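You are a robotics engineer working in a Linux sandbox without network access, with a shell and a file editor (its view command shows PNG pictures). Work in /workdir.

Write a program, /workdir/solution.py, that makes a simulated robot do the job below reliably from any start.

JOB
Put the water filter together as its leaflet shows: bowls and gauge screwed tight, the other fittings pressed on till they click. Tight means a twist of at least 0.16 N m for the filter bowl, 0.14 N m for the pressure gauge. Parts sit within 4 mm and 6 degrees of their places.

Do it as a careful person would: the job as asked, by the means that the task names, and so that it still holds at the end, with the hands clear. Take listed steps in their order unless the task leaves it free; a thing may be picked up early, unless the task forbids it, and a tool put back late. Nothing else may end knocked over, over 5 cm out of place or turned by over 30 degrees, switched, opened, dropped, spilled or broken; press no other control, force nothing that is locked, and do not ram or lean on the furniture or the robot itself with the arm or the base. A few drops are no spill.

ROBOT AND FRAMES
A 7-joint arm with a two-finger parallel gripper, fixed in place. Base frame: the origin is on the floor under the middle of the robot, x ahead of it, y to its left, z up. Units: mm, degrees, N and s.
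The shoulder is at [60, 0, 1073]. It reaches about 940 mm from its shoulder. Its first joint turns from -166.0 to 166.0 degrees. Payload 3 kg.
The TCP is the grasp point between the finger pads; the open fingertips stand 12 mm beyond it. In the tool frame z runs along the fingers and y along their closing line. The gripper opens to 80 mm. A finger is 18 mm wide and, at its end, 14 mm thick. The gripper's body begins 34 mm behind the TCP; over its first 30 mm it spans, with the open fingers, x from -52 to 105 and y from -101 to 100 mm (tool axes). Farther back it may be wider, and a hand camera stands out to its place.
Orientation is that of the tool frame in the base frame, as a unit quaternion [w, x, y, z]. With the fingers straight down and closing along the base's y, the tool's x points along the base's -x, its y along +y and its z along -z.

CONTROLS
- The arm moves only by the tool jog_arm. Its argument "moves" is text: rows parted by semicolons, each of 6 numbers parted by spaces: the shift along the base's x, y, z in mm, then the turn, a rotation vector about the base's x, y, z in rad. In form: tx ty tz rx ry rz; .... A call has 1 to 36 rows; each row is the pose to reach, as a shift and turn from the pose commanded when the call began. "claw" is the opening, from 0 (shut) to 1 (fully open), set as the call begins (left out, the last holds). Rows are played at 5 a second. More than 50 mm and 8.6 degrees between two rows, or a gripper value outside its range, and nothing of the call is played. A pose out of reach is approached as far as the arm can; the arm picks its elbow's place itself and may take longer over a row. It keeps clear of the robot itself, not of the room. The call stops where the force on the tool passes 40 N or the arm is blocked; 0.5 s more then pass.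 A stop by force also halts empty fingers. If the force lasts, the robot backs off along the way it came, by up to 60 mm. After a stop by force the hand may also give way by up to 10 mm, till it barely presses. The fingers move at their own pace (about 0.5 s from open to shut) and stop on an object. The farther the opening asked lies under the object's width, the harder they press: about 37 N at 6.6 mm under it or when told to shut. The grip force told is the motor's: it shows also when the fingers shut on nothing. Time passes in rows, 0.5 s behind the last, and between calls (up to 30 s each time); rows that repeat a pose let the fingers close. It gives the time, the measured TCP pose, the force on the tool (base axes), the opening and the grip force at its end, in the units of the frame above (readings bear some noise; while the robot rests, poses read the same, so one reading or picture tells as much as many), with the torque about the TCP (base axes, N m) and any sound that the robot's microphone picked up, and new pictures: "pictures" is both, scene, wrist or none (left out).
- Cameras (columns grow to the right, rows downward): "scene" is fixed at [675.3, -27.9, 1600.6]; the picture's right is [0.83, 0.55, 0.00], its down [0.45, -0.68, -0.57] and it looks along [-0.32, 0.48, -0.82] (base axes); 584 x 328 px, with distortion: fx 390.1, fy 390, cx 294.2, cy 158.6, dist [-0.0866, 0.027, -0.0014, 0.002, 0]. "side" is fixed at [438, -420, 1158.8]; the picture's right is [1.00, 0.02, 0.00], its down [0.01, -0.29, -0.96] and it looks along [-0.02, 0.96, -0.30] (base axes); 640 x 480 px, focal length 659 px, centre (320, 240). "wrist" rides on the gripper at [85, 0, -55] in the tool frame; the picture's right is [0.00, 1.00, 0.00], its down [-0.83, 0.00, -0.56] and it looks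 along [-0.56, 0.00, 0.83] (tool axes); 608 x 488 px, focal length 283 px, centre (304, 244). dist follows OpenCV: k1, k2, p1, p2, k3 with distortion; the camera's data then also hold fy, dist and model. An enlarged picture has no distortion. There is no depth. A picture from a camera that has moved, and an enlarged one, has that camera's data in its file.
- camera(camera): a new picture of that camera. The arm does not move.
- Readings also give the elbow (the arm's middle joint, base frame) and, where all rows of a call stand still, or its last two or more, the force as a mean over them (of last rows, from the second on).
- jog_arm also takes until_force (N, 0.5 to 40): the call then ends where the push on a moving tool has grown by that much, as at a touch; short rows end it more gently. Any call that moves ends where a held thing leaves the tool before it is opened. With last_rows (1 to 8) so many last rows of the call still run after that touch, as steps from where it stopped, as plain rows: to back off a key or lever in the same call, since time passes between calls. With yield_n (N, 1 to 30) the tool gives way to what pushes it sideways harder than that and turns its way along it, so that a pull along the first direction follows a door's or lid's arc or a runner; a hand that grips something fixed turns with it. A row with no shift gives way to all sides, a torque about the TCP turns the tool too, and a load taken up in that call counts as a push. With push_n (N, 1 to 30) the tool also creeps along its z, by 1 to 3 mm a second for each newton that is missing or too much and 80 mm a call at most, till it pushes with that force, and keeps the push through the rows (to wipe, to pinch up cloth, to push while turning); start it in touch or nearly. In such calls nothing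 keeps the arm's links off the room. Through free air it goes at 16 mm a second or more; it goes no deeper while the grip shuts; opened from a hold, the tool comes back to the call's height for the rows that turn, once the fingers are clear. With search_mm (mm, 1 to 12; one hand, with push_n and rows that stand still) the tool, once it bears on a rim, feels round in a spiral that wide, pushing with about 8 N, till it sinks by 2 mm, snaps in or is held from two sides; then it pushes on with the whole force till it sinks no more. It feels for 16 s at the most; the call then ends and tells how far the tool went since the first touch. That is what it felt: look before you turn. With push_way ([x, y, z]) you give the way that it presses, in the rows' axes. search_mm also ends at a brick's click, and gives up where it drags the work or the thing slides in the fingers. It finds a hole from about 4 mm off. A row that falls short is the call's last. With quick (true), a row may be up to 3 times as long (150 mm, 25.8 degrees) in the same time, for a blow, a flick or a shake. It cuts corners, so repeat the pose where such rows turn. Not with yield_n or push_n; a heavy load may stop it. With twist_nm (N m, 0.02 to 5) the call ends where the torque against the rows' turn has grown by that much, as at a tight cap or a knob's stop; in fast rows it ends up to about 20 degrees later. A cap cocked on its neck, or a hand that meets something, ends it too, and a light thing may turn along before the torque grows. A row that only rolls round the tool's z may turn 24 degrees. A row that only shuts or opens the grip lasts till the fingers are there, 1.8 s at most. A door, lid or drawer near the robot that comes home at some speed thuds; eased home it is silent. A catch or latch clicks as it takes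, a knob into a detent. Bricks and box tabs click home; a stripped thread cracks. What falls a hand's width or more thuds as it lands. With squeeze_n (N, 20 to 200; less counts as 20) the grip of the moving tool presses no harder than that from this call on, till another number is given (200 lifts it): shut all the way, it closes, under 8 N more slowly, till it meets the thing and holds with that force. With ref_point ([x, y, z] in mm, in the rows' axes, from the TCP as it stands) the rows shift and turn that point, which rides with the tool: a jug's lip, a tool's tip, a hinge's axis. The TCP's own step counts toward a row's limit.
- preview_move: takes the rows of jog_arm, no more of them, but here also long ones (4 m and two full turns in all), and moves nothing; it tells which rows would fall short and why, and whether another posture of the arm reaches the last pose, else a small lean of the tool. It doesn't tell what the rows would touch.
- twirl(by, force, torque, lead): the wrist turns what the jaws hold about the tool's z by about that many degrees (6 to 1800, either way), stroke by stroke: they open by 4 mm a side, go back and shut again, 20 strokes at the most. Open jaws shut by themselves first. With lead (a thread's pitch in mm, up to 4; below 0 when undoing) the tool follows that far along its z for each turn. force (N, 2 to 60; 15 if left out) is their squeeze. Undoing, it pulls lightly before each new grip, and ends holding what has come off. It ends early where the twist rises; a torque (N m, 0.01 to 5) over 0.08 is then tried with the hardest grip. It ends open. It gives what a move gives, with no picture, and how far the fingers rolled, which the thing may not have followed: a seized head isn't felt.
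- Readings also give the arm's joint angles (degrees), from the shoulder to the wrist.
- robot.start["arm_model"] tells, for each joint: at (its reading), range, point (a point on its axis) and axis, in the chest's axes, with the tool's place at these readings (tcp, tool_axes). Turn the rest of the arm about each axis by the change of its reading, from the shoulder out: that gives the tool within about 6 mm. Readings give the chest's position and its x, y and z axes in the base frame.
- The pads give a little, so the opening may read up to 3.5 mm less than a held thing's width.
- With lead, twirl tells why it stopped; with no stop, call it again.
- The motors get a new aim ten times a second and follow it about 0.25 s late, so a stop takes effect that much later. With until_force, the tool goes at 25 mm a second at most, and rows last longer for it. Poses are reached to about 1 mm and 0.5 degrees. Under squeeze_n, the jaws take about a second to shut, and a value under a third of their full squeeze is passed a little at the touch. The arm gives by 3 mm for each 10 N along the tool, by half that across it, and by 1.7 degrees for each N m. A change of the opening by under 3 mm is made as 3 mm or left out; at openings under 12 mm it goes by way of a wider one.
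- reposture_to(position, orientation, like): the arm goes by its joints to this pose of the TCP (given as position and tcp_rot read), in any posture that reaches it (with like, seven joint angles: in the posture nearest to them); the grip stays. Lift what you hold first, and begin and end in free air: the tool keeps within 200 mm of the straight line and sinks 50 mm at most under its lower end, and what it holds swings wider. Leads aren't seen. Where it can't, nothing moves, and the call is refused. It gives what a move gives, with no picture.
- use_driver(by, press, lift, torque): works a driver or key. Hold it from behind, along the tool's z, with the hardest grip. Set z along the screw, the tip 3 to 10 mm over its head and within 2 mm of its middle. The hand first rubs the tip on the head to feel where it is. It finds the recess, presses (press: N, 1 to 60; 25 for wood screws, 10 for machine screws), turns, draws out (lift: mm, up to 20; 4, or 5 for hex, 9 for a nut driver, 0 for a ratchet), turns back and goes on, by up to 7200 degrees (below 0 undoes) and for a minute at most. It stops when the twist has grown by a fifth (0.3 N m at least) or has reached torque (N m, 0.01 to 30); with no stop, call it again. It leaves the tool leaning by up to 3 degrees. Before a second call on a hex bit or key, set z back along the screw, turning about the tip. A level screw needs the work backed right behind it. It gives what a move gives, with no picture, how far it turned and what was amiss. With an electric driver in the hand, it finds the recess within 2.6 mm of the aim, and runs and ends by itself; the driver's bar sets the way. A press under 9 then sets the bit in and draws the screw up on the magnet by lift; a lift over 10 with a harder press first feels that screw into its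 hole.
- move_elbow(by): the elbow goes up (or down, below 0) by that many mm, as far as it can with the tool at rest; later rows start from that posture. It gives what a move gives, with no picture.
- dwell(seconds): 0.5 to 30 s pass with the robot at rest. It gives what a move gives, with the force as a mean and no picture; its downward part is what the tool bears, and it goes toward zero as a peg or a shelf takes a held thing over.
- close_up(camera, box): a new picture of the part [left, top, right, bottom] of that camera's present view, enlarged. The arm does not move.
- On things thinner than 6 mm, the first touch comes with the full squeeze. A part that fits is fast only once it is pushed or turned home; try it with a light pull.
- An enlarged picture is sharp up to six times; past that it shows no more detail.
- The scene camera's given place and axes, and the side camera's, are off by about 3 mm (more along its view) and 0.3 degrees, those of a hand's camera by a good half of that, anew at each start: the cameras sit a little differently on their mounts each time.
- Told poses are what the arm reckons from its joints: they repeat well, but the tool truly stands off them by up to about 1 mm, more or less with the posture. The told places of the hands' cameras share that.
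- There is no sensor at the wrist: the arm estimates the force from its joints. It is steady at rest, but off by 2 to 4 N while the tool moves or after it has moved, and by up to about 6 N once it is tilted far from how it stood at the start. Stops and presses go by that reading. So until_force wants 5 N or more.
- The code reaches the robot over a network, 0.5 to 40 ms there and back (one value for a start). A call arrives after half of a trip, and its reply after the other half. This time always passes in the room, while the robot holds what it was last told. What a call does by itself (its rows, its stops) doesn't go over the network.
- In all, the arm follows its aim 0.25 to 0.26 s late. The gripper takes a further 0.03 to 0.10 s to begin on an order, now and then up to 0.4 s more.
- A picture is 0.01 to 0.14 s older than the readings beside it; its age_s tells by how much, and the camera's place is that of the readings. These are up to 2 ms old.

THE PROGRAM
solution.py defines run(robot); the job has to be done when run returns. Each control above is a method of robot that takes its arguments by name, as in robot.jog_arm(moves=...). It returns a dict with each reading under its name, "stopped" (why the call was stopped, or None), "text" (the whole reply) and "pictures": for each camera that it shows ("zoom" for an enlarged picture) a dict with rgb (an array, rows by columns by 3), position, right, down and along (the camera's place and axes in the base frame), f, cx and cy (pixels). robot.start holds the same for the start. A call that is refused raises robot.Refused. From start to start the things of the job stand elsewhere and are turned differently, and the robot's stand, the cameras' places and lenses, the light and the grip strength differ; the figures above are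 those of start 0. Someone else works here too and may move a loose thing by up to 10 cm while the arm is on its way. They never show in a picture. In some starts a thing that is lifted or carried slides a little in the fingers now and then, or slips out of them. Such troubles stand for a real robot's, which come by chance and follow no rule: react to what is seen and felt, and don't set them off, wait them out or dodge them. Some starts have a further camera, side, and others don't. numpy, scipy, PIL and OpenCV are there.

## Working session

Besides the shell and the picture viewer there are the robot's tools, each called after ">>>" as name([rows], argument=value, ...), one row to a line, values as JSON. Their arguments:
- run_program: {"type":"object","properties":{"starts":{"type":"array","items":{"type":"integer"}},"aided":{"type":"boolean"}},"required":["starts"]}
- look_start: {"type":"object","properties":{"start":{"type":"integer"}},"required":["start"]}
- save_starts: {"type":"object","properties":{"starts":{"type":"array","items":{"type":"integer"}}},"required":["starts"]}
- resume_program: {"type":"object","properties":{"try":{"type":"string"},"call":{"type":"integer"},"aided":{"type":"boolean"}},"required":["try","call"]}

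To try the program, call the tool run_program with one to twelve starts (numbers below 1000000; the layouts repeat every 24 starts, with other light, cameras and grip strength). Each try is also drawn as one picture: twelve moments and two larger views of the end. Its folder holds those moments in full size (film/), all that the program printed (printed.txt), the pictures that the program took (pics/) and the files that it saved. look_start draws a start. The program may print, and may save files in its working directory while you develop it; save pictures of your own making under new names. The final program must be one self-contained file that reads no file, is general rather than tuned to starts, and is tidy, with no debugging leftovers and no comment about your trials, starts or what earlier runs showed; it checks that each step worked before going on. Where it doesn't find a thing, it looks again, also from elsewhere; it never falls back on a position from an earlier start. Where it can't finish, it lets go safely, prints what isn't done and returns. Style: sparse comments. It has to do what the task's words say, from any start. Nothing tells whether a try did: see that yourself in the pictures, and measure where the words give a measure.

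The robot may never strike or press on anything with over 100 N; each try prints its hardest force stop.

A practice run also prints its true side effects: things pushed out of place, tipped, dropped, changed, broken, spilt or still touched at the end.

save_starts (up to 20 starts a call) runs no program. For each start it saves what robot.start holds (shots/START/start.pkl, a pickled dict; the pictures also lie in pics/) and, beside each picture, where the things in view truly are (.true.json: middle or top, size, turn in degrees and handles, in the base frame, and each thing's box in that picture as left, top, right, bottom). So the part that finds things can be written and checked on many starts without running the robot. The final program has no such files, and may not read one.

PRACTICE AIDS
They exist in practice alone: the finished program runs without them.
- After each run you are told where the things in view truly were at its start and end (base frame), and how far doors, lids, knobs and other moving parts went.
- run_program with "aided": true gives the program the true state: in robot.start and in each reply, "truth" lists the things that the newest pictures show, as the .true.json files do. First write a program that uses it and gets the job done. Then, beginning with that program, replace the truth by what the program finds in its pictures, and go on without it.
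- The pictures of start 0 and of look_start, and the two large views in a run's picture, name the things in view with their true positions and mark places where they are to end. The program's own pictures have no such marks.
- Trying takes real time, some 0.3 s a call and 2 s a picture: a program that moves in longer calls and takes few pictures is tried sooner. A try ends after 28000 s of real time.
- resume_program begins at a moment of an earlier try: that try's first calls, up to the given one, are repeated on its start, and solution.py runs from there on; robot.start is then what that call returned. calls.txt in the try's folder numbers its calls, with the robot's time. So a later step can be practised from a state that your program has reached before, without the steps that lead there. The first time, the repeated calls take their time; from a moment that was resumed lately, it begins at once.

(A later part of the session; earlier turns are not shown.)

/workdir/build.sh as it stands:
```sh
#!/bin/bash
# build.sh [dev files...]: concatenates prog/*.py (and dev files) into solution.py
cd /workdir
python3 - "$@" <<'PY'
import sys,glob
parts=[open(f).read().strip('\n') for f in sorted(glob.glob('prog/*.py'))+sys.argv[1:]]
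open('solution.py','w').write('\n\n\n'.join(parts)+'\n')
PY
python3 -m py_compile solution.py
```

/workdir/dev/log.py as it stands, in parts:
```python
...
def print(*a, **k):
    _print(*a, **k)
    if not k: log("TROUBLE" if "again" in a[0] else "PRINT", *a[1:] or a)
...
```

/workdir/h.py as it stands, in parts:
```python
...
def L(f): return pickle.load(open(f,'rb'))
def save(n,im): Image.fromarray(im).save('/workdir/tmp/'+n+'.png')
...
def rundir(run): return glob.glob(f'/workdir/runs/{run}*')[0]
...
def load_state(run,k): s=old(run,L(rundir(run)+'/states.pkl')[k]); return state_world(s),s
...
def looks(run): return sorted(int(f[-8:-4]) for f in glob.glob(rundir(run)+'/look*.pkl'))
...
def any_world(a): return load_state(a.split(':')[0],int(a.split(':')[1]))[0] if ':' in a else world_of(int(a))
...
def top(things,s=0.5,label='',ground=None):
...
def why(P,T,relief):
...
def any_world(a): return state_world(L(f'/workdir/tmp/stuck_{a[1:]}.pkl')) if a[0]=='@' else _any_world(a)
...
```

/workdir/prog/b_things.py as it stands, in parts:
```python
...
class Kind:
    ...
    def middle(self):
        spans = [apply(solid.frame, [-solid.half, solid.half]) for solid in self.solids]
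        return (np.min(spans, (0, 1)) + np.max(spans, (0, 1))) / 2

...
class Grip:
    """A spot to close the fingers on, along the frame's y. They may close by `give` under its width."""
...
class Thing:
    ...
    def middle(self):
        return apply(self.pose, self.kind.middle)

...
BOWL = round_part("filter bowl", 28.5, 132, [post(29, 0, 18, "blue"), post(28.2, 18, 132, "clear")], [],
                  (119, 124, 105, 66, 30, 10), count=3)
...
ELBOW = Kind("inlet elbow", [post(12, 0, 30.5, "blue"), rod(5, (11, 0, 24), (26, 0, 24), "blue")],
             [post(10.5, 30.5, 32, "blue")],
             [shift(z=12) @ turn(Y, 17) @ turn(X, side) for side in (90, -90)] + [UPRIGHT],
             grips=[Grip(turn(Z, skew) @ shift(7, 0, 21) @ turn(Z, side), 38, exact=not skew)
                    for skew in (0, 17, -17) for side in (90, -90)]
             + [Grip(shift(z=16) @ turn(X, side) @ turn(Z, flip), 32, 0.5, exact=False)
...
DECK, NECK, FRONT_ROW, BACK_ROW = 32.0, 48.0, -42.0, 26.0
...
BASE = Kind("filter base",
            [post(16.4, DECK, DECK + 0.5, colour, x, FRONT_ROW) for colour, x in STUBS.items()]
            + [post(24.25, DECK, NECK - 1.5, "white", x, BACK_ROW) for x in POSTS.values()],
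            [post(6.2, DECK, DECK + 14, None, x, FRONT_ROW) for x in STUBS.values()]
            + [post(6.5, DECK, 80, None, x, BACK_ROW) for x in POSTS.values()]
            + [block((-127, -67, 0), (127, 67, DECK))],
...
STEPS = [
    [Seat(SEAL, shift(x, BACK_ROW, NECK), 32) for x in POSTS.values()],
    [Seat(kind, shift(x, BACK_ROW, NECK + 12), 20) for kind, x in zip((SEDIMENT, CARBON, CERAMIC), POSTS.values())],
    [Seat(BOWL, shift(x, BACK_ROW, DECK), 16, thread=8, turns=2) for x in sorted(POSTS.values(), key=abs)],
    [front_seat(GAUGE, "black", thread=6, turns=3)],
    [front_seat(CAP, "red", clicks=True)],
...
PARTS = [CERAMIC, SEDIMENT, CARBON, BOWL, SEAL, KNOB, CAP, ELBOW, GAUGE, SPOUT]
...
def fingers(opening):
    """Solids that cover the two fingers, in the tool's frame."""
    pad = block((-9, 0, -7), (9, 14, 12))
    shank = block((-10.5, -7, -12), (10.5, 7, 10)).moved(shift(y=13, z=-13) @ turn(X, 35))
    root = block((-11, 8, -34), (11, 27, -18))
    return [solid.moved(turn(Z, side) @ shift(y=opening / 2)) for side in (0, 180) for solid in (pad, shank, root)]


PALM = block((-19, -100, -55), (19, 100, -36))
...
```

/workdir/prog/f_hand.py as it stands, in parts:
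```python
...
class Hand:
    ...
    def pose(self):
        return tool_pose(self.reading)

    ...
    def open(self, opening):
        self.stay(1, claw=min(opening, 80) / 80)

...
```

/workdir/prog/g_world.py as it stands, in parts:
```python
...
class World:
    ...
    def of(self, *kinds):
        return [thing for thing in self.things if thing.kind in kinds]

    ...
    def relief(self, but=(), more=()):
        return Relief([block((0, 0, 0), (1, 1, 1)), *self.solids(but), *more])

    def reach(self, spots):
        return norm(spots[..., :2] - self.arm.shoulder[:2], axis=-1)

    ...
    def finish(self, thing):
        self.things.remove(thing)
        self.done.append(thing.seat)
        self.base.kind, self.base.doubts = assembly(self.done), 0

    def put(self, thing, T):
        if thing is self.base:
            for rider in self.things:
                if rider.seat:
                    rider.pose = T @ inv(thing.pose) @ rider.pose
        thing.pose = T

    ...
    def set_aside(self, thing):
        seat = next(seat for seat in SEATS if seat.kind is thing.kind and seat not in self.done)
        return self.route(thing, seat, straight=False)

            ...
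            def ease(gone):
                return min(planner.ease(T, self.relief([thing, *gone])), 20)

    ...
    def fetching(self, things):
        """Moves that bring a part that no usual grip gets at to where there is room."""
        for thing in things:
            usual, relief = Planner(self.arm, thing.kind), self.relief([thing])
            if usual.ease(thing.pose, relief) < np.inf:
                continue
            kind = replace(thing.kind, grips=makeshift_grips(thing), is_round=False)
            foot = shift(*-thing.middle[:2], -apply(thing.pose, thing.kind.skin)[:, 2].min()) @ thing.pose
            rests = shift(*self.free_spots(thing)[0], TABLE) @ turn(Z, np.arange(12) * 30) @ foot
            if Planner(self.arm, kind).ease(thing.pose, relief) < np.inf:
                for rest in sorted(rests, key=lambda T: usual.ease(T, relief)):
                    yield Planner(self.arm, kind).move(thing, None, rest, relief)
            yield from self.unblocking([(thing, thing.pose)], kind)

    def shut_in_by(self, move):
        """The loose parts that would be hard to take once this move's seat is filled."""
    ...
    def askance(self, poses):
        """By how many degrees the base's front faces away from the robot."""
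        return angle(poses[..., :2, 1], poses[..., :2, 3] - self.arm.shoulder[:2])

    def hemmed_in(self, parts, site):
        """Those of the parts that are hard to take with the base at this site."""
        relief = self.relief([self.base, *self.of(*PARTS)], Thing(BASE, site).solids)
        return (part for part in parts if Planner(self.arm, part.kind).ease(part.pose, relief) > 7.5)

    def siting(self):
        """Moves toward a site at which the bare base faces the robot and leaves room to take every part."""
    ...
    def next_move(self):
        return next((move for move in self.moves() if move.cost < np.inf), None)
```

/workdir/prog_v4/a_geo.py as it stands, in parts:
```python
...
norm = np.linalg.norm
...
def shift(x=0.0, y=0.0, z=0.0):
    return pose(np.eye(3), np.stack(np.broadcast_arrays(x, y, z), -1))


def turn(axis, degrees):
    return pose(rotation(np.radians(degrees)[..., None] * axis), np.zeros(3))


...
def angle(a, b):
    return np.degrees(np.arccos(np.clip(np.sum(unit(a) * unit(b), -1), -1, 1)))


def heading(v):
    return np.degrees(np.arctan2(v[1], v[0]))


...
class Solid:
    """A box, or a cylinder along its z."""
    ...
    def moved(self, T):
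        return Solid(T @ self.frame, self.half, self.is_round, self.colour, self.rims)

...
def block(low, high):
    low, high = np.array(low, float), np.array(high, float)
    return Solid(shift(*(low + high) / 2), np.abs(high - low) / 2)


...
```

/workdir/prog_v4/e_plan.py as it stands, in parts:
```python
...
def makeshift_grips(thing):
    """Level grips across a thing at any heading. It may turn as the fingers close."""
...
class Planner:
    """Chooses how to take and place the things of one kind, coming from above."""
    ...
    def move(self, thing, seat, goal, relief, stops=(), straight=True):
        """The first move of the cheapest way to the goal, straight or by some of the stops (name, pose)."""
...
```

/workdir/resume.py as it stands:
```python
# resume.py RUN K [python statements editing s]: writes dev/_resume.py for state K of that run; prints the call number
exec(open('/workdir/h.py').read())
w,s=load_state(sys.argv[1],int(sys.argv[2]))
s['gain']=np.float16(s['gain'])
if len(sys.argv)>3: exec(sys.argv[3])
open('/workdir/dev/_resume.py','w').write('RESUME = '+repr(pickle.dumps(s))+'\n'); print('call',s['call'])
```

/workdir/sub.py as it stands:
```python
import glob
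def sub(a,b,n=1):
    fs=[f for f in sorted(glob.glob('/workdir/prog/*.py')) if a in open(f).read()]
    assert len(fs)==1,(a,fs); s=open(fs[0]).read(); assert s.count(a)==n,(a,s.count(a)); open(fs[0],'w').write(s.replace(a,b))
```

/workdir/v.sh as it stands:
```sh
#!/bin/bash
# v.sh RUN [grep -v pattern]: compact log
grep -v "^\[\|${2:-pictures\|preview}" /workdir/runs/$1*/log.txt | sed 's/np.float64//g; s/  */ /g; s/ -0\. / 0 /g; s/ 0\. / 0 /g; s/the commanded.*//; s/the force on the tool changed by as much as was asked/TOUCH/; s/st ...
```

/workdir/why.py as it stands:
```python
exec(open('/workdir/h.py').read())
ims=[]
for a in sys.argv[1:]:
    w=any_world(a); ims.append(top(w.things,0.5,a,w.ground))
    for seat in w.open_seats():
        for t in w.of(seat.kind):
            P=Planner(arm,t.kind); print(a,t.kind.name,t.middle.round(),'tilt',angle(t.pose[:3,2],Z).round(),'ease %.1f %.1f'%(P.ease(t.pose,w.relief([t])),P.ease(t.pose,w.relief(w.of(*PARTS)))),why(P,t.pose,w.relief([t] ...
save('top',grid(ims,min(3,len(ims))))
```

```bash
cd /workdir && export OMP_NUM_THREADS=1 && rm -f tmp/top.png && python3 why.py 048_start116:1 048_start116:63 048_start116:66 2>&1 | tail; python3 - <<'E'
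exec(open('/workdir/h.py').read())
for k in (1,7,25,40,48,56,63,66):
    w,s=load_state('048_start116',k)
    print(k,[(t.middle.round(),angle(t.pose[:3,2],Z).round(), round(w.reach(t.middle))) for t in w.of(ELBOW)], w.base.pose[:3,3].round(), heading(w.base.pose[:2,0]).round())
E
```

```text
048_start116:1 seal [359. 746. 736.] tilt 0.0 ease inf 1.6 ik 1931/7200 lean 8-90 tipT 366 bodyT 209 ownT 209 ownB 209 links 209 tips 108 body 0  | seat 0.7 ik 3126/7200 lean 0-90 tipT 3126 bodyT 2772 ownT 2772 ownB 2772 links 2712 tips 973 body 709  base r 725 a 12
048_start116:1 seal [198. 521. 736.] tilt 0.0 ease 0.0 0.0 ik 5030/7200 lean 0-90 tipT 997 bodyT 618 ownT 618 ownB 618 links 618 tips 618 body 525  | seat 0.7 ik 3126/7200 lean 0-90 tipT 3126 bodyT 2772 ownT 2772 ownB 2772 links 2712 tips 973 body 709  base r 725 a 12
048_start116:1 seal [197. 701. 736.] tilt 0.0 ease 1.0 0.0 ik 3654/7200 lean 0-90 tipT 773 bodyT 564 ownT 564 ownB 564 links 564 tips 548 body 10  | seat 0.7 ik 3126/7200 lean 0-90 tipT 3126 bodyT 2772 ownT 2772 ownB 2772 links 2712 tips 973 body 709  base r 725 a 12
048_start116:63 tap knob [366. 469. 742.] tilt 0.0 ease 0.0 0.0 ik 2490/3600 lean 0-90 tipT 1419 bodyT 770 ownT 770 ownB 770 links 760 tips 760 body 185  | seat 1.4 ik 2192/3600 lean 0-90 tipT 2192 bodyT 1789 ownT 1789 ownB 1789 links 1687 tips 663 body 65  base r 684 a 6
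048_start116:63 inlet elbow [423. 802. 740.] tilt 90.0 ease inf inf ik 16/392 lean 38-47 tipT 4 bodyT 2 ownT 2 ownB 2 links 0 tips 0 body 0  | seat 1.5 ik 136/300 lean 0-90 tipT 136 bodyT 134 ownT 134 ownB 134 links 134 tips 117 body 26  base r 684 a 6
048_start116:66 inlet elbow [423. 802. 740.] tilt 90.0 ease inf inf ik 16/392 lean 38-47 tipT 4 bodyT 2 ownT 2 ownB 2 links 0 tips 0 body 0  | seat 2.2 ik 136/300 lean 0-90 tipT 136 bodyT 134 ownT 134 ownB 134 links 134 tips 114 body 25  base r 684 a 6
1 [(array([423., 802., 740.]), np.float64(90.0), 880)] [458. 607. 730.] -45.0
7 [(array([423., 802., 740.]), np.float64(90.0), 880)] [415. 586. 730.] -25.0
25 [(array([423., 802., 740.]), np.float64(90.0), 880)] [417. 587. 730.] -25.0
40 [(array([423., 802., 740.]), np.float64(90.0), 880)] [412. 585. 730.] -24.0
48 [(array([423., 802., 740.]), np.float64(90.0), 880)] [412. 585. 730.] -24.0
56 [(array([423., 802., 740.]), np.float64(90.0), 880)] [412. 584. 730.] -24.0
63 [(array([423., 802., 740.]), np.float64(90.0), 880)] [412. 586. 730.] -25.0
66 [(array([423., 802., 740.]), np.float64(90.0), 880)] [412. 587. 730.] -25.0
```

View /workdir/tmp/top.png

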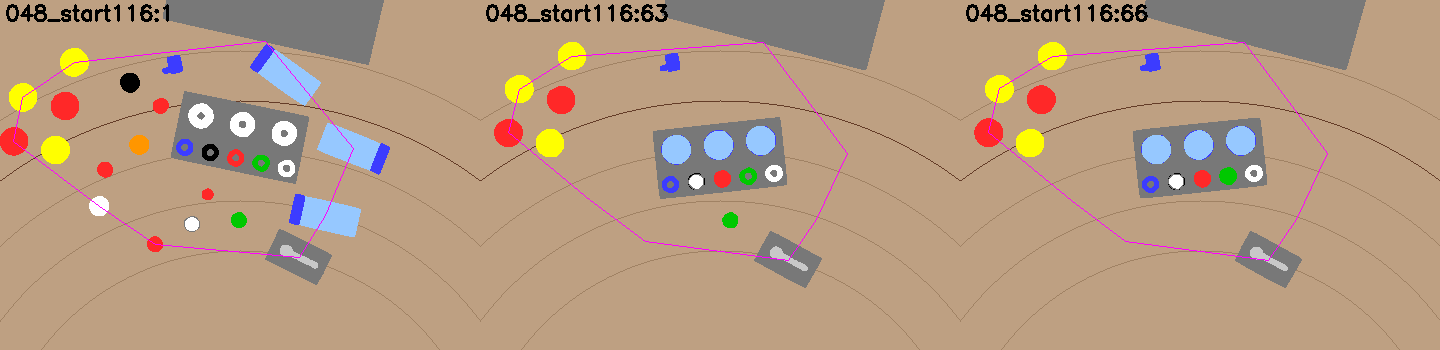

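```bash
cd /workdir && export OMP_NUM_THREADS=1 && python3 - <<'E'
exec(open('/workdir/h.py').read())
for k in (1,4,7,16,19,22,25,36,48):
    w,s=load_state('048_start116',k)
    t=w.of(ELBOW)[0]; P=Planner(arm,ELBOW); loose=w.of(*PARTS)
    print(k,'ease',P.ease(t.pose,w.relief([t])).round(1),P.ease(t.pose,w.relief(loose)).round(1),why(P,t.pose,w.relief(loose)))
    if k>=16:
        kind = replace(t.kind, grips=makeshift_grips(t), is_round=False)
        print('   makeshift', Planner(arm,kind).ease(t.pose,w.relief([t])).round(1), why(Planner(arm,kind),t.pose,w.relief(loose)), 'aside', w.set_aside(t).cost)
E
python3 ps.py 048_start116:1 20
```

```text
1 ease inf inf ik 16/392 lean 38-47 tipT 4 bodyT 2 ownT 2 ownB 2 links 2 tips 2 body 0 
4 ease inf inf ik 15/392 lean 38-47 tipT 3 bodyT 1 ownT 1 ownB 1 links 1 tips 1 body 0 
7 ease inf 3.0 ik 16/392 lean 38-47 tipT 4 bodyT 2 ownT 2 ownB 2 links 1 tips 1 body 1 
16 ease inf inf ik 16/392 lean 38-47 tipT 4 bodyT 2 ownT 2 ownB 2 links 0 tips 0 body 0 
   makeshift inf ik 200/7200 lean 30-90 tipT 22 bodyT 5 ownT 5 ownB 5 links 0 tips 0 body 0  aside inf
19 ease inf inf ik 16/392 lean 38-47 tipT 4 bodyT 2 ownT 2 ownB 2 links 0 tips 0 body 0 
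   makeshift inf ik 200/7200 lean 30-90 tipT 22 bodyT 5 ownT 5 ownB 5 links 0 tips 0 body 0  aside inf
22 ease inf inf ik 16/392 lean 38-47 tipT 4 bodyT 2 ownT 2 ownB 2 links 0 tips 0 body 0 
   makeshift inf ik 200/7200 lean 30-90 tipT 22 bodyT 5 ownT 5 ownB 5 links 0 tips 0 body 0  aside inf
25 ease inf inf ik 16/392 lean 38-47 tipT 4 bodyT 2 ownT 2 ownB 2 links 0 tips 0 body 0 
   makeshift inf ik 200/7200 lean 30-90 tipT 22 bodyT 5 ownT 5 ownB 5 links 0 tips 0 body 0  aside inf
36 ease inf inf ik 16/392 lean 38-47 tipT 4 bodyT 2 ownT 2 ownB 2 links 0 tips 0 body 0 
   makeshift inf ik 197/7200 lean 30-90 tipT 22 bodyT 5 ownT 5 ownB 5 links 0 tips 0 body 0  aside inf
48 ease inf inf ik 16/392 lean 38-47 tipT 4 bodyT 2 ownT 2 ownB 2 links 0 tips 0 body 0 
   makeshift inf ik 201/7200 lean 30-90 tipT 22 bodyT 5 ownT 5 ownB 5 links 0 tips 0 body 0  aside inf
048_start116:1 49s cap>t4(0,0) BASE>t1(22,22)[r687 a6] s s s W O K B6(37,52) B>t7(0,0) B4(52,37) B7(45,44) G/5:52 cap5(22,22) kn STUCK ['inlet elbow']
20 40s BASE>t1(0,0)[r702 a42] s s s5(22,22) K>t4(30,30) K E>t16(37,30) W B>t10(26,67) O B B7(52,37) B>t7(0,0) B4(52,37) G/5:45 cap4(22,22) kn E>t6(0,0) E sp OK20
```

```bash
cd /workdir && export OMP_NUM_THREADS=1 && cp -r prog prog_v5 && python3 - <<'E'
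from sub import sub
sub('''        return Solid(T @ self.frame, self.half, self.is_round, self.colour, self.rims)
''','''        return Solid(T @ self.frame, self.half, self.is_round, self.colour, self.rims)

    def grown(self, mm):
        return Solid(self.frame, self.half + mm, self.is_round)
''')
sub('''[Solid(s.frame, s.half + 6, s.is_round) for s in self.held.thing.solids]''','''[solid.grown(6) for solid in self.held.thing.solids]''')
sub('''[Solid(tool @ s.frame, s.half + 1.5) for s in fingers(opening) + [PALM]]''','''[solid.moved(tool).grown(1.5) for solid in fingers(opening) + [PALM]]''')
E
python3 - <<'E'
exec(open('/workdir/h.py').read())
# ease of each part with the bare base as it is / grown / absent
def eases(w,solids):
    relief=w.relief([w.base,*w.of(*PARTS)],solids)
    return np.array([Planner(arm,p.kind).ease(p.pose,relief) for p in w.of(*PARTS)])
for a in [str(i) for i in range(24)]+['048_start116:1','048_start116:7']:
    w=any_world(a); S=Thing(BASE,w.base.pose).solids
    bar=[block((-95,16,0),(95,36,80)).moved(w.base.pose)]
    e0,e1,e2,e3=eases(w,[]),eases(w,S),eases(w,S+bar),eases(w,[s.grown(4) for s in S+bar])
    print(a,'ask %.0f'%w.askance(w.base.pose),[(p.kind.name.split()[-1],int(w.reach(p.middle)),*np.round([a0,a1,a2,a3],1).tolist()) for p,a0,a1,a2,a3 in zip(w.of(*PARTS),e0,e1,e2,e3) if a3>5],flush=True)
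E
```

```text
0 ask 4 []
1 ask 11 []
2 ask 173 []
3 ask 14 []
4 ask 18 [('bowl', 778, 0.4, 5.6, inf, inf)]
5 ask 5 [('bowl', 746, 0.0, 2.2, 3.7, 6.1)]
6 ask 5 []
7 ask 4 []
8 ask 0 [('bowl', 754, 1.5, 2.2, 3.8, 7.4)]
9 ask 14 []
10 ask 89 []
11 ask 8 []
12 ask 7 []
13 ask 15 []
14 ask 4 []
15 ask 157 []
16 ask 12 []
17 ask 4 [('bowl', 648, 0.0, 1.1, 1.1, 6.9)]
18 ask 4 []
19 ask 17 [('bowl', 805, 1.6, 6.6, 12.7, inf)]
20 ask 12 [('bowl', 860, 2.7, inf, inf, inf), ('seal', 809, 0.5, 2.5, 2.8, 5.4), ('elbow', 885, 4.0, inf, inf, inf)]
21 ask 6 []
22 ask 3 [('bowl', 848, 4.6, inf, inf, inf)]
23 ask 38 []
048_start116:1 ask 12 [('bowl', 854, 2.6, inf, inf, inf), ('elbow', 880, 3.0, inf, inf, inf)]
048_start116:7 ask 6 [('elbow', 880, 3.0, 3.0, inf, inf)]
```

```bash
cd /workdir && export OMP_NUM_THREADS=1 && python3 - <<'E'
from sub import sub
sub('''    def hemmed_in(self, parts, site):
        """Those of the parts that are hard to take with the base at this site."""
        relief = self.relief([self.base, *self.of(*PARTS)], Thing(BASE, site).solids)
''','''    def hemmed_in(self, parts, solids):
        """Those of the parts that are hard to take with these solids in place of the base."""
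        relief = self.relief([self.base, *self.of(*PARTS)], solids)
''')
sub('''set(self.hemmed_in(parts, base.pose)) - set(self.hemmed_in(parts, shift(z=-100) @ base.pose))''','''set(self.hemmed_in(parts, base.solids)) - set(self.hemmed_in(parts, []))''')
sub('''            if not any(self.hemmed_in(stuck, sites[k])):''','''            if not any(self.hemmed_in(stuck, [solid.moved(sites[k]) for solid in BULK])):''')
sub('''            grips=[Grip(shift(0, BACK_ROW, NECK - 1) @ turn(Z, side), 48.5) for side in (0, 180)])
''','''            grips=[Grip(shift(0, BACK_ROW, NECK - 1) @ turn(Z, side), 48.5) for side in (0, 180)])
BULK = [solid.grown(3) for solid in BASE.solids] + [block((-100, BACK_ROW - 15, 0), (100, BACK_ROW + 15, 83))]
''')
E
ls runs | grep -E "start(20|44|68|92|116|22|46|70|94|118|212|236|214|238)$" | tr '\n' ' '
(python3 ps.py 048_start116:1 20 22 > tmp/o1.txt 2>&1 &) ; python3 ps.py $(ls runs | grep -E "^0(3[0-9]|4[0-9])_start(44|68|92|46|70|94|118)$" | tail -4 | sed 's/$/:1/') ; sleep 5; cat tmp/o1.txt
```

```text
018_start44 018_start46 028_start68 028_start70 048_start116 048_start118 048_start118:1 45s BASE>t1(22,22)[r702 a38] s s s K>t4(30,30) K W O B8(52,37) B>t9(7,7) B4(52,37) B>t12(33,30) B4(52,37) G/5:45 cap5(22,22) kn E>t14(15,15) E>t10(30,45) E sp OK20
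048_start116:1 29s B>t6(37,52) BASE>t1(22,22)[r676 a29] s s s W B>t8(37,52) O K B B B>t8(0,0) B3(52,37) G/5:52 cap4(22,22) kn4(14,14) STUCK ['inlet elbow']
```

```bash
cd /workdir && export OMP_NUM_THREADS=1 && cat tmp/o1.txt; python3 - <<'E'
exec(open('/workdir/h.py').read())
w=any_world('048_start116:1')
for it in range(12):
    m=w.next_move()
    t=w.of(ELBOW)[0]; P=Planner(arm,ELBOW); loose=w.of(*PARTS)
    print(m.thing.kind.name,m.goal,'| elbow ease',P.ease(t.pose,w.relief([t])).round(1),P.ease(t.pose,w.relief(loose)).round(1),why(P,t.pose,w.relief([t])), [x.kind.name for x in w.shut_in_by(m)] if m.goal=='seat' and not m.thing.kind.is_squat else '', w.set_aside(t).cost,flush=True)
    w.put(m.thing,m.rest); m.thing.seat=m.seat if m.goal in('seat','stub') else None
    if m.goal=='seat': w.finish(m.thing)
    if it==4: save('top',top(w.things,0.8))
E
```

```text
048_start116:1 29s B>t6(37,52) BASE>t1(22,22)[r676 a29] s s s W B>t8(37,52) O K B B B>t8(0,0) B3(52,37) G/5:52 cap4(22,22) kn4(14,14) STUCK ['inlet elbow']
20 30s B>t7(14,75) BASE>t1(22,22)[r680 a29] s s s W B>t12(16,82) O K B B B>t8(0,0) B3(52,37) G/5:52 cap4(22,22) kn3(14,15) STUCK ['inlet elbow']
filter bowl table | elbow ease inf inf ik 16/392 lean 38-47 tipT 4 bodyT 2 ownT 2 ownB 2 links 2 tips 2 body 0   inf
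filter base table | elbow ease inf inf ik 16/392 lean 38-47 tipT 4 bodyT 2 ownT 2 ownB 2 links 0 tips 0 body 0   inf
seal seat | elbow ease inf 3.0 ik 16/392 lean 38-47 tipT 4 bodyT 2 ownT 2 ownB 2 links 0 tips 0 body 0   inf
seal seat | elbow ease inf 3.0 ik 16/392 lean 38-47 tipT 4 bodyT 2 ownT 2 ownB 2 links 0 tips 0 body 0   inf
seal seat | elbow ease inf 3.0 ik 16/392 lean 38-47 tipT 4 bodyT 2 ownT 2 ownB 2 links 0 tips 0 body 0   inf
sediment cartridge seat | elbow ease inf 3.0 ik 16/392 lean 38-47 tipT 4 bodyT 2 ownT 2 ownB 2 links 0 tips 0 body 0  [] inf
filter bowl table | elbow ease inf 3.3 ik 16/392 lean 38-47 tipT 4 bodyT 2 ownT 2 ownB 2 links 0 tips 0 body 0   inf
ceramic cartridge seat | elbow ease inf 3.3 ik 16/392 lean 38-47 tipT 4 bodyT 2 ownT 2 ownB 2 links 0 tips 0 body 0  [] inf
carbon cartridge seat | elbow ease inf 3.3 ik 16/392 lean 38-47 tipT 4 bodyT 2 ownT 2 ownB 2 links 0 tips 0 body 0  [] inf
filter bowl seat | elbow ease inf 3.3 ik 16/392 lean 38-47 tipT 4 bodyT 2 ownT 2 ownB 2 links 0 tips 0 body 0  [] inf
filter bowl seat | elbow ease inf 3.3 ik 16/392 lean 38-47 tipT 4 bodyT 2 ownT 2 ownB 2 links 0 tips 0 body 0  ['inlet elbow'] inf
filter bowl table | elbow ease inf inf ik 16/392 lean 38-47 tipT 4 bodyT 2 ownT 2 ownB 2 links 0 tips 0 body 0   inf
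```

View /workdir/tmp/top.png

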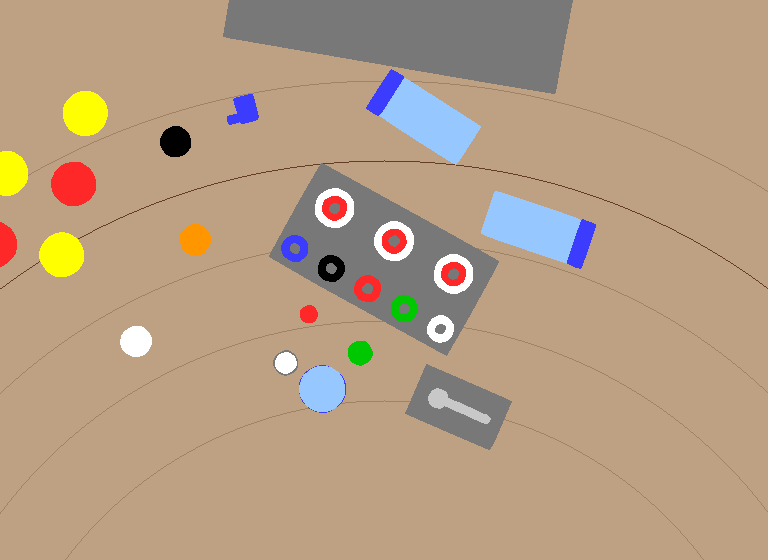

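```bash
cd /workdir && cat tmp/o1.txt
```

```text
048_start116:1 29s B>t6(37,52) BASE>t1(22,22)[r676 a29] s s s W B>t8(37,52) O K B B B>t8(0,0) B3(52,37) G/5:52 cap4(22,22) kn4(14,14) STUCK ['inlet elbow']
20 30s B>t7(14,75) BASE>t1(22,22)[r680 a29] s s s W B>t12(16,82) O K B B B>t8(0,0) B3(52,37) G/5:52 cap4(22,22) kn3(14,15) STUCK ['inlet elbow']
```

```bash
cd /workdir && export OMP_NUM_THREADS=1 && python3 - <<'E'
from sub import sub
sub('''norm(other.middle - T[:3, 3]) < 250]''','''norm(other.middle - T[:3, 3]) < 450]''')
E
(python3 ps.py 048_start116:1 22 > tmp/o1.txt 2>&1 &) ; python3 ps.py 20 028_start68:1; sleep 15; cat tmp/o1.txt
```

```text
20 223s B>t7(14,75) BASE>t1(22,22)[r680 a29] s s s K>t4(30,30) K B>t3(0,0) B>t3(0,0) B>t3(0,0) B>t3(0,0) B>t3(0,0) B>t3(0,0) B>t3(0,0) B>t3(0,0) B>t3(0,0) B>t3(0,0) B>t3(0,0) B>t3(0,0) B>t3(0,0) B>t3(0,0) B>t3(0,0) B>t3(0,0) B>t3(0,0) B>t3(0,0) B>t3(0,0) B>t3(0,0) B>t3(0,0) B>t3(0,0) B>t3(0,0) B>t3(0,0) B>t3(0,0) B>t3(0,0) B>t3(0,0) B>t3(0,0) B>t3(0,0) B>t3(0,0) B>t3(0,0) B>t3(0,0) B>t3(0,0) B>t3(0,0) B>t3(0,0) B>t3(0,0) B>t3(0,0) B>t3(0,0) LOOP
028_start68:1 44s B>t6(45,45) BASE>t1(22,22)[r679 a29] s s s W B>t11(14,0) O K B E>t15(37,30) B4(52,37) B>t8(0,0) B3(52,37) G/5:52 cap4(22,22) kn3(14,14) E>t6(0,0) E sp OK20
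048_start116:1 42s B>t6(37,52) BASE>t1(22,22)[r676 a29] s s s W B>t8(37,52) O K B B>t3(0,0) E>t15(37,37) B B>t8(0,0) B3(52,37) G/5:52 cap4(22,22) kn4(14,14) E>t6(0,0) E sp OK21
22 68s BASE>t1(22,22)[r705 a39] s s s O K>t4(30,30) K W B>t8(7,7) B3(52,37) B>t9(7,7) B4(52,37) B>t12(33,30) B4(52,37) G/5:45 cap4(22,22) kn E>t14(15,15) E>t9(30,45) E sp OK21
```

```bash
cd /workdir && export OMP_NUM_THREADS=1 && python3 - <<'E'
from sub import sub
sub('''            yield self.set_aside(other)
''','''            self.snags.append(other.middle)
            yield self.set_aside(other)
''')
sub('''    """The base's shape with these seats filled."""
    return replace(BASE, details=BASE.details + [s.moved(seat.place) for seat in seats for s in seat.kind.solids])
''','''    """The base with these seats filled. Once it is tight, the middle bowl serves as its handle."""
    handle = STEPS[2][0]
    grips = [Grip(handle.place @ BOWL.grips[0].frame @ turn(Z, side), BOWL.grips[0].width) for side in (0, 180)]
    return replace(BASE, details=BASE.details + [s.moved(seat.place) for seat in seats for s in seat.kind.solids],
                   grips=grips if handle in seats else [] if seats else BASE.grips)
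''')
sub('''    def siting(self):
        """Moves toward a site at which the bare base faces the robot and leaves room to take every part."""
        base, parts = self.base, self.of(*PARTS)
        backward = bool(self.askance(base.pose) > 100)
        stuck = set(self.hemmed_in(parts, base.solids)) - set(self.hemmed_in(parts, []))
        if not (backward or stuck):
            return
''','''    def siting(self):
        """Moves toward a site at which the base faces the robot and leaves room to take every part."""
        base, parts = self.base, self.of(*PARTS)
        backward = bool(self.askance(base.pose) > 100)
        stuck = set(self.hemmed_in(parts, base.solids)) - set(self.hemmed_in(parts, []))
        if not (base.kind.grips and (backward or stuck)):
            return
        bulk = [solid.grown(3) for solid in base.kind.solids] + [POST_ROW]
''')
sub('''for solid in BULK])):''','''for solid in bulk])):''')
sub('''Planner(self.arm, BASE).move(base''','''Planner(self.arm, base.kind).move(base''')
sub('''BULK = [solid.grown(3) for solid in BASE.solids] + [block((-100, BACK_ROW - 15, 0), (100, BACK_ROW + 15, 83))]''','''POST_ROW = block((-100, BACK_ROW - 15, 0), (100, BACK_ROW + 15, 83))''')
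sub('''        yield from self.fetching([thing for thing, _ in due])
''','''        yield from self.fetching([thing for thing, _ in due])
        yield from self.siting()
''')
E
(python3 ps.py 048_start116:66 048_start116:1 > tmp/o1.txt 2>&1 &) ; python3 ps.py 20; sleep 15; cat tmp/o1.txt
```

```text
20 53s B>t7(14,75) BASE>t1(22,22)[r680 a29] s s s K>t4(30,30) K B>t3(0,0) B>t3(0,0) E>t22(37,30) W B>t12(16,82) O B B B>t8(0,0) B4(52,37) G/5:52 cap4(22,22) kn3(14,15) E>t9(22,22) E sp OK23
048_start116:66 17s BASE>t0(0,0)[r681 a6] E>t14(45,30) E sp OK4
048_start116:1 47s B>t6(37,52) BASE>t1(22,22)[r676 a29] s s s W B>t8(37,52) O K B B>t3(0,0) E>t15(37,37) B B>t8(0,0) B3(52,37) G/5:52 cap4(22,22) kn4(14,14) E>t6(0,0) E sp OK21
```

```bash
cd /workdir && python3 resume.py 048_start116 66 && ./build.sh dev/log.py dev/_resume.py
```

```text
call 579
```

>>> resume_program(try="048_start116", call=579, aided=true)

```text
start 116: the program ran to its end; ended at 1487 s after 93 calls; force stops 0; side effects: none; picture: runs/051_start116/film.png
truly, at the start (base frame, mm): filter base middle [460.0, 608.0, 770.0], turned -45.0 degrees; cartridge seal middle [200.0, 522.0, 736.0], turned -62.0 degrees; sediment cartridge middle [148.0, 648.0, 777.0], turned 31.0 degrees; cartridge seal middle [362.0, 748.0, 736.0], turned 95.0 degrees; carbon cartridge middle [335.0, 821.0, 777.0], turned 111.0 degrees; cartridge seal middle [199.0, 703.0, 736.0], turned 107.0 degrees; ceramic cartridge middle [283.0, 707.0, 777.0], turned -47.0 degrees; filter bowl middle [604.0, 663.0, 758.0], turned -69.0 degrees; filter bowl middle [638.0, 465.0, 758.0], turned 125.0 degrees; filter bowl middle [516.0, 384.0, 758.0], turned -46.0 degrees; inlet elbow middle [425.0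, 804.0, 740.0], turned -20.0 degrees; pressure gauge middle [284.0, 516.0, 744.0], turned -30.0 degrees; drain cap middle [343.0, 548.0, 740.0], turned -136.0 degrees; tap knob middle [367.0, 471.0, 742.0], turned 100.0 degrees; filter spout middle [427.0, 342.0, 815.0], turned -59.0 degrees; spout holder middle [425.0, 345.0, 743.0], turned -59.0 degrees
truly, at the end (base frame, mm): filter base middle [491.0, 530.0, 770.0], turned -45.0 degrees; cartridge seal middle [450.0, 608.0, 784.0], turned 178.0 degrees; sediment cartridge middle [450.0, 608.0, 837.0], turned -135.0 degrees; cartridge seal middle [570.0, 488.0, 784.0], turned 66.0 degrees; carbon cartridge middle [510.0, 548.0, 837.0], turned 22.0 degrees; cartridge seal middle [509.0, 548.0, 784.0], turned -178.0 degrees; ceramic cartridge middle [570.0, 488.0, 837.0], turned -135.0 degrees; filter bowl middle [570.0, 488.0, 828.0], turned -76.0 degrees; filter bowl middle [450.0, 608.0, 828.0], turned 148.0 degrees; filter bowl middle [510.0, 548.0, 828.0], turned -75.0 degrees; inlet elbow middle [383.0, 578.0, 778.0], turned -44.0 degrees; pressure gauge middle [425.0, 537.0, 776.0], turned -90.0 degrees; drain cap middle [462.0, 500.0, 772.0], turned -1.0 degrees; tap knob middle [499.0, 463.0, 774.0], turned 69.0 degrees; filter spout middle [556.0, 406.0, 836.0], turned -45.0 degrees; spout holder middle [425.0, 346.0, 743.0], turned -59.0 degrees
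The filter is put together.
```

```bash
cd /workdir && python3 - <<'E'
exec(open('/workdir/h.py').read())
for run in ('051_start116',):
    for c in looks(run)[::3]:
        tr=L(rundir(run)+f'/look{c:04d}.pkl')['truth'] or []
        b=[t for t in tr if t['name']=='filter base']
        if b: print(c,b[0]['centre'],b[0]['yaw'],[(round(t['centre'][2],1),round(t['yaw']-b[0]['yaw'],1)) for t in tr if 'bowl' in t['name']])
E
./v.sh 051_start116 | head -24; grep -n "doesn't click" runs/048_start208/log.txt
```

```text
583 [412.0, 585.0, 770.0] -25.0 [(828.0, -31.0), (828.0, 194.0), (828.0, -29.0)]
599 [491.0, 530.0, 770.0] -45.0 [(828.0, -31.0), (828.0, 193.0), (828.0, -30.0)]
616 [491.0, 530.0, 770.0] -45.0 [(828.0, -31.0), (828.0, 193.0), (828.0, -30.0)]
625 [491.0, 530.0, 770.0] -45.0 [(828.0, -31.0), (828.0, 193.0), (828.0, -30.0)]
636 [491.0, 530.0, 770.0] -45.0 [(828.0, -31.0), (828.0, 193.0), (828.0, -30.0)]
652 [491.0, 530.0, 770.0] -45.0 [(828.0, -31.0), (828.0, 193.0), (828.0, -30.0)]
take filter base at [411.5 586.8 812. ] -> table cost 0.0 lean 00 grip 1
 #580 n1 {claw: 0.84} p[442.4 524.1 840.4] F[-0.1 0.7 0.3] w67.6 g0 q[44 32 9 115 6 21 -35] 
 #582 n15 {} p[422.6 610.8 944.3] F[-0.5 -1.7 0.8] w67.6 g0 q[45 37 18 86 -13 59 -89] 
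 base True score 0.69 share 0.28 moved [-1.1 -1.7 0 ] 0.1 err [-1.6 0.2 0 ] tilt 0.0/0 yaw -24.9/-25.0
 #584 n13 {uf: 8} p[420.8 609.3 883.8] F[0.4 0.3 2.2] w67.6 g0 q[45 42 17 88 -14 53 -88] 
 #585 n4 {claw: 0 squeeze_n: 60} p[421.1 609.8 884.0] F[1.3 3.9 2.1] w56.1 g36 q[45 42 17 88 -14 53 -88] 
deliver filter base table
 #587 n6 {} p[509.1 546.3 924.7] F[-0.2 -0.8 -19.0] w56.1 g36 q[39 37 14 88 -10 56 -79] 
 #588 n15 {uf: 6} p[510.5 546.4 887.2] F[-2.0 0.6 -19.4] w56.1 g36 q[39 41 14 88 -11 53 -78] row 15: TOUCH; 
 #589 n1 {claw: 0.84} p[509.2 545.8 887.4] F[-0.7 0.4 1.6] w67.0 g0 q[39 40 14 88 -11 52 -79] 
 #590 n3 {} p[509.5 546.0 947.0] F[-1.1 0.7 0.0] w67.0 g0 q[38 36 15 87 -10 59 -79] 
survey
 #592 n18 {} p[457.7 502.8 1097.1] F[0.1 2.3 -0.3] w67.0 g0 q[28 3 24 123 -25 23 -144] 
 base True score 0.69 share 0.48 moved [-1.9 1.5 0 ] 0.0 err [-1.4 -1.7 0 ] tilt 0.0/0 yaw -44.9/-45.0
 #595 n7 {} p[244.1 585.8 1096.8] F[-0.5 2.2 0.1] w67.0 g0 q[38 -2 34 128 -22 22 -146] 
 #598 n13 {} p[554.8 342.3 1096.6] F[-2.2 2.4 0.8] w67.0 g0 q[19 -4 15 130 -22 22 -146] 
 #601 n8 {} p[367.6 409.5 1097.3] F[0.2 1.8 0.0] w67.0 g0 q[36 -20 18 147 -11 20 -154] 
 missing [] leaflets 1
take inlet elbow at [422.7 802.3 740. ] -> table cost 13.4 lean 4530 grip 4
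 #603 n1 {claw: 0.6} p[367.5 409.5 1097.7] F[-0.2 2.6 0.3] w48.0 g0 q[36 -20 18 147 -11 20 -154] 
 #605 n16 {} p[418.3 792.8 826.2] F[0.1 1.4 -1.3] w48.0 g0 q[59 69 9 64 -16 3 -175] 
 follow inlet elbow True score 0.92 share 0.67 moved [ 0.8 -0.2 0 ] 0.6 err [-1.4 -2. 0 ] tilt 90.0/91 yaw 160.0/-20.0
 #607 n17 {uf: 8} p[419.4 793.1 747.0] F[0.3 1.6 0.0] w48.0 g0 q[59 84 10 49 -14 3 -180] 
 #608 n4 {claw: 0 squeeze_n: 60} p[419.4 793.0 746.9] F[0.4 1.6 0.0] w36.9 g35 q[59 84 10 49 -14 3 -180] 
593:TROUBLE the tap knob doesn't click
627:TROUBLE the tap knob doesn't click
```

```bash
cd /workdir && W=190 ./v.sh 048_start208 | awk '/take tap knob/{p=1} p' | head -75 | sed 's/ q\[[^]]*\]//' | cut -c1-150
```

```text
take tap knob at [286.2 343.7 741.9] -> seat cost 2.3 lean 1414 grip 0
 #453 n1 {claw: 0.5} p[392.2 535.4 839.5] F[1.3 -0.5 0.5] w40.5 g0 
 #455 n24 {} p[287.0 343.9 809.3] F[1.2 1.3 -0.2] w40.5 g0 
 follow tap knob True score 0.92 share 0.57 moved [-0.6 1.8 0 ] 0.0 err [-1.5 0.5 -0.1] tilt 0.0/0 yaw 0.0/-32.0
 #457 n14 {uf: 8} p[286.6 345.9 748.4] F[0.4 0.4 0.9] w40.5 g0 
 #458 n4 {claw: 0 squeeze_n: 60} p[286.5 345.9 748.4] F[0.3 0.1 1.2] w29.7 g40 
deliver tap knob seat
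 #460 n24 {} p[430.9 502.2 865.5] F[-0.2 0.0 1.5] w29.7 g40 
 base True score 0.74 share 0.36 moved [0. 0 0.] 0.1 err [-0.1 0.7 0 ] tilt 0.0/0 yaw -43.3/-43.0
 #462 n14 {uf: 8} p[430.2 501.8 803.6] F[2.1 0.2 0.9] w29.7 g40 
 base True score 0.66 share 0.22 moved [0.1 0.1 0 ] 0.0 err [-0. 0.8 0 ] tilt 0.0/0 yaw -43.3/-43.0
 in hand: err [ 0.7 0.7 -0.6] tilt 0.1/0 yaw 61.3/-165.0
 #464 n10 {uf: 6} p[430.7 501.7 781.9] F[1.9 -0.4 4.4] w29.7 g40 row 10: TOUCH; 
 #465 n8 {push_n: 10} p[430.8 501.7 781.8] F[0.8 -1.8 8.5] w29.7 g40 
 #466 n8 {push_n: 17} p[430.9 501.7 781.7] F[-1.0 -4.3 16.9] w29.7 g39 
 #467 n8 {push_n: 24} p[430.9 501.6 781.6] F[-3.1 -6.7 24.5] w29.7 g40 
 #468 n8 {push_n: 30} p[431.0 501.6 781.5] F[-2.3 -8.2 30.0] w29.7 g40 
 #469 n8 {push_n: 30} p[431.0 501.7 781.5] F[-2.3 -8.1 30.0] w29.7 g40 
 #470 n5 {push_n: 2} p[430.7 501.5 782.6] F[2.1 0.4 1.9] w29.7 g40 
TROUBLE the tap knob doesnt click
 #471 n3 {} p[430.7 501.6 782.7] F[2.1 0.2 2.1] w29.7 g40 
 #472 n14 {} p[430.5 501.6 1060.2] F[1.3 1.4 1.3] w29.7 g40 
 #473 n1 {position: [430.6999999999999 501.7 1110.0] like: [53.528931815382926 11.836293988618714 0.0 97.34591689776114 0.03215423577713209 70.8725642
survey
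 #475 n26 {} p[399.0 477.2 1097.7] F[0.4 1.8 -0.7] w29.6 g40 
 base True score 0.66 share 0.50 moved [-0.3 -2.1 0 ] 0.2 err [-0.4 -1.3 0 ] tilt 0.0/0 yaw -43.2/-43.0
 #478 n8 {} p[172.3 596.4 1097.6] F[2.5 1.3 1.2] w29.6 g40 
 #481 n13 {} p[508.0 389.2 1097.6] F[0.4 1.3 1.2] w29.6 g40 
 #484 n8 {} p[314.3 435.2 1098.8] F[1.5 1.0 0.7] w29.6 g40 
 missing [] leaflets 1
deliver tap knob seat
 #487 n29 {} p[429.4 500.2 876.9] F[-0.4 0.2 0.2] w29.6 g40 
 base True score 0.74 share 0.38 moved [0.3 1.9 0 ] 0.1 err [0. 0.4 0 ] tilt 0.0/0 yaw -43.3/-43.0
 #489 n16 {uf: 8} p[430.0 502.2 804.9] F[2.2 -0.4 2.9] w29.6 g40 
 base True score 0.60 share 0.16 moved [0.1 0.2 0 ] 0.1 err [0.2 0.6 0 ] tilt 0.0/0 yaw -43.4/-43.0
 in hand: err [1. 0.7 0.2] tilt 0.5/1 yaw 31.9/166.0
 #491 n10 {uf: 6} p[430.3 502.2 791.2] F[1.4 1.2 1.7] w29.6 g40 row 8: TOUCH; 
 #492 n8 {push_n: 10 search_mm: 5} p[430.4 501.6 781.8] F[2.1 1.2 1.9] w29.6 g40 row 8: it sank and bears again or is held from two sides; 
 #493 n8 {push_n: 10} p[430.8 501.8 781.6] F[0.9 -1.0 8.0] w29.6 g40 
 #494 n8 {push_n: 17} p[430.9 501.7 781.5] F[-1.4 -4.3 18.1] w29.6 g40 
 #495 n8 {push_n: 24} p[430.9 501.7 781.4] F[-2.9 -6.1 24.5] w29.6 g40 
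 #496 n8 {push_n: 30} p[430.8 501.8 781.3] F[-3.6 -8.2 30.4] w29.6 g40 
 #497 n8 {push_n: 30} p[430.8 501.9 781.3] F[-3.9 -8.2 30.6] w29.6 g40 
 #498 n5 {push_n: 2} p[430.7 501.9 781.7] F[1.4 1.5 2.2] w29.6 g41 
TROUBLE the tap knob doesnt click
 #499 n3 {} p[430.8 501.9 781.7] F[1.6 1.2 2.2] w29.6 g40 
 #500 n14 {} p[430.5 501.3 1061.0] F[2.0 0.4 0.5] w29.6 g40 
 #501 n1 {position: [430.3999999999999 501.6 1110.0] like: [53.5456387366613 11.78854043832582 0.0 97.41149540080482 0.03215350308262468 70.8547393192
survey
 #503 n25 {} p[433.3 521.3 1097.9] F[-0.1 1.6 -0.5] w29.6 g40 
 base True score 0.58 share 0.38 moved [-0.5 -1.6 0 ] 0.1 err [-0.3 -1. 0 ] tilt 0.0/0 yaw -43.3/-43.0
 #506 n10 {} p[98.1 584.8 1096.5] F[1.7 -1.0 1.3] w29.6 g40 
 #509 n14 {} p[511.6 449.2 1097.7] F[-0.4 1.0 1.4] w29.6 g40 
 #512 n7 {} p[329.4 438.8 1098.9] F[2.6 -0.2 0.6] w29.6 g39 
 missing [] leaflets 1
deliver tap knob table
 #515 n29 {} p[280.6 485.0 787.9] F[1.1 0.2 1.1] w29.6 g40 
 #516 n16 {uf: 6} p[282.9 484.2 748.2] F[1.6 0.9 1.6] w29.6 g40 row 16: TOUCH; 
 #517 n1 {claw: 0.5} p[282.9 484.1 748.1] F[1.2 0.8 0.5] w39.6 g0 
 #518 n3 {} p[282.5 483.1 808.2] F[1.4 -1.1 -1.1] w39.6 g0 
survey
 #520 n36 {} p[218.9 475.9 1077.4] F[2.8 -0.5 0.6] w39.6 g0 
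 #521 n3 {} p[208.3 467.0 1096.9] F[1.9 0.9 2.1] w39.6 g0 
 base True score 0.75 share 0.52 moved [ 0.3 -0.3 0 ] 0.1 err [ 0.2 -1.7 0 ] tilt 0.0/0 yaw -43.2/-43.0
 #524 n7 {} p[159.4 633.4 1100.0] F[1.9 1.3 1.4] w39.6 g0 
 #527 n14 {} p[554.9 375.6 1096.9] F[-0.3 1.9 0.1] w39.6 g0 
 #530 n9 {} p[294.3 448.3 1099.4] F[0.0 -0.3 0.6] w39.6 g0 
 refind tap knob True doubts 1 moved [-0.2 -2.3 0 ] 0.0 err [-0.6 -1.6 -0.1] tilt 0.0/0 yaw -0.0/165.0
 missing [] leaflets 1
take tap knob at [282.4 482.4 741.9] -> seat cost 3.5 lean 2222 grip 0
 #532 n1 {claw: 0.5} p[294.5 448.5 1099.4] F[-0.5 -0.1 0.5] w39.6 g0 
 #534 n27 {} p[280.9 479.6 817.5] F[1.7 2.3 1.4] w39.6 g0 
 follow tap knob True score 0.92 share 0.57 moved [1.1 2.9 0 ] 0.0 err [ 0.5 1.3 -0.1] tilt 0.0/0 yaw -0.0/165.0
 #536 n14 {uf: 8} p[281.5 483.3 752.2] F[0.4 -1.5 2.3] w39.6 g0 
 #537 n4 {claw: 0 squeeze_n: 60} p[281.5 483.3 752.1] F[0.3 -1.6 2.3] w29.5 g40 
```

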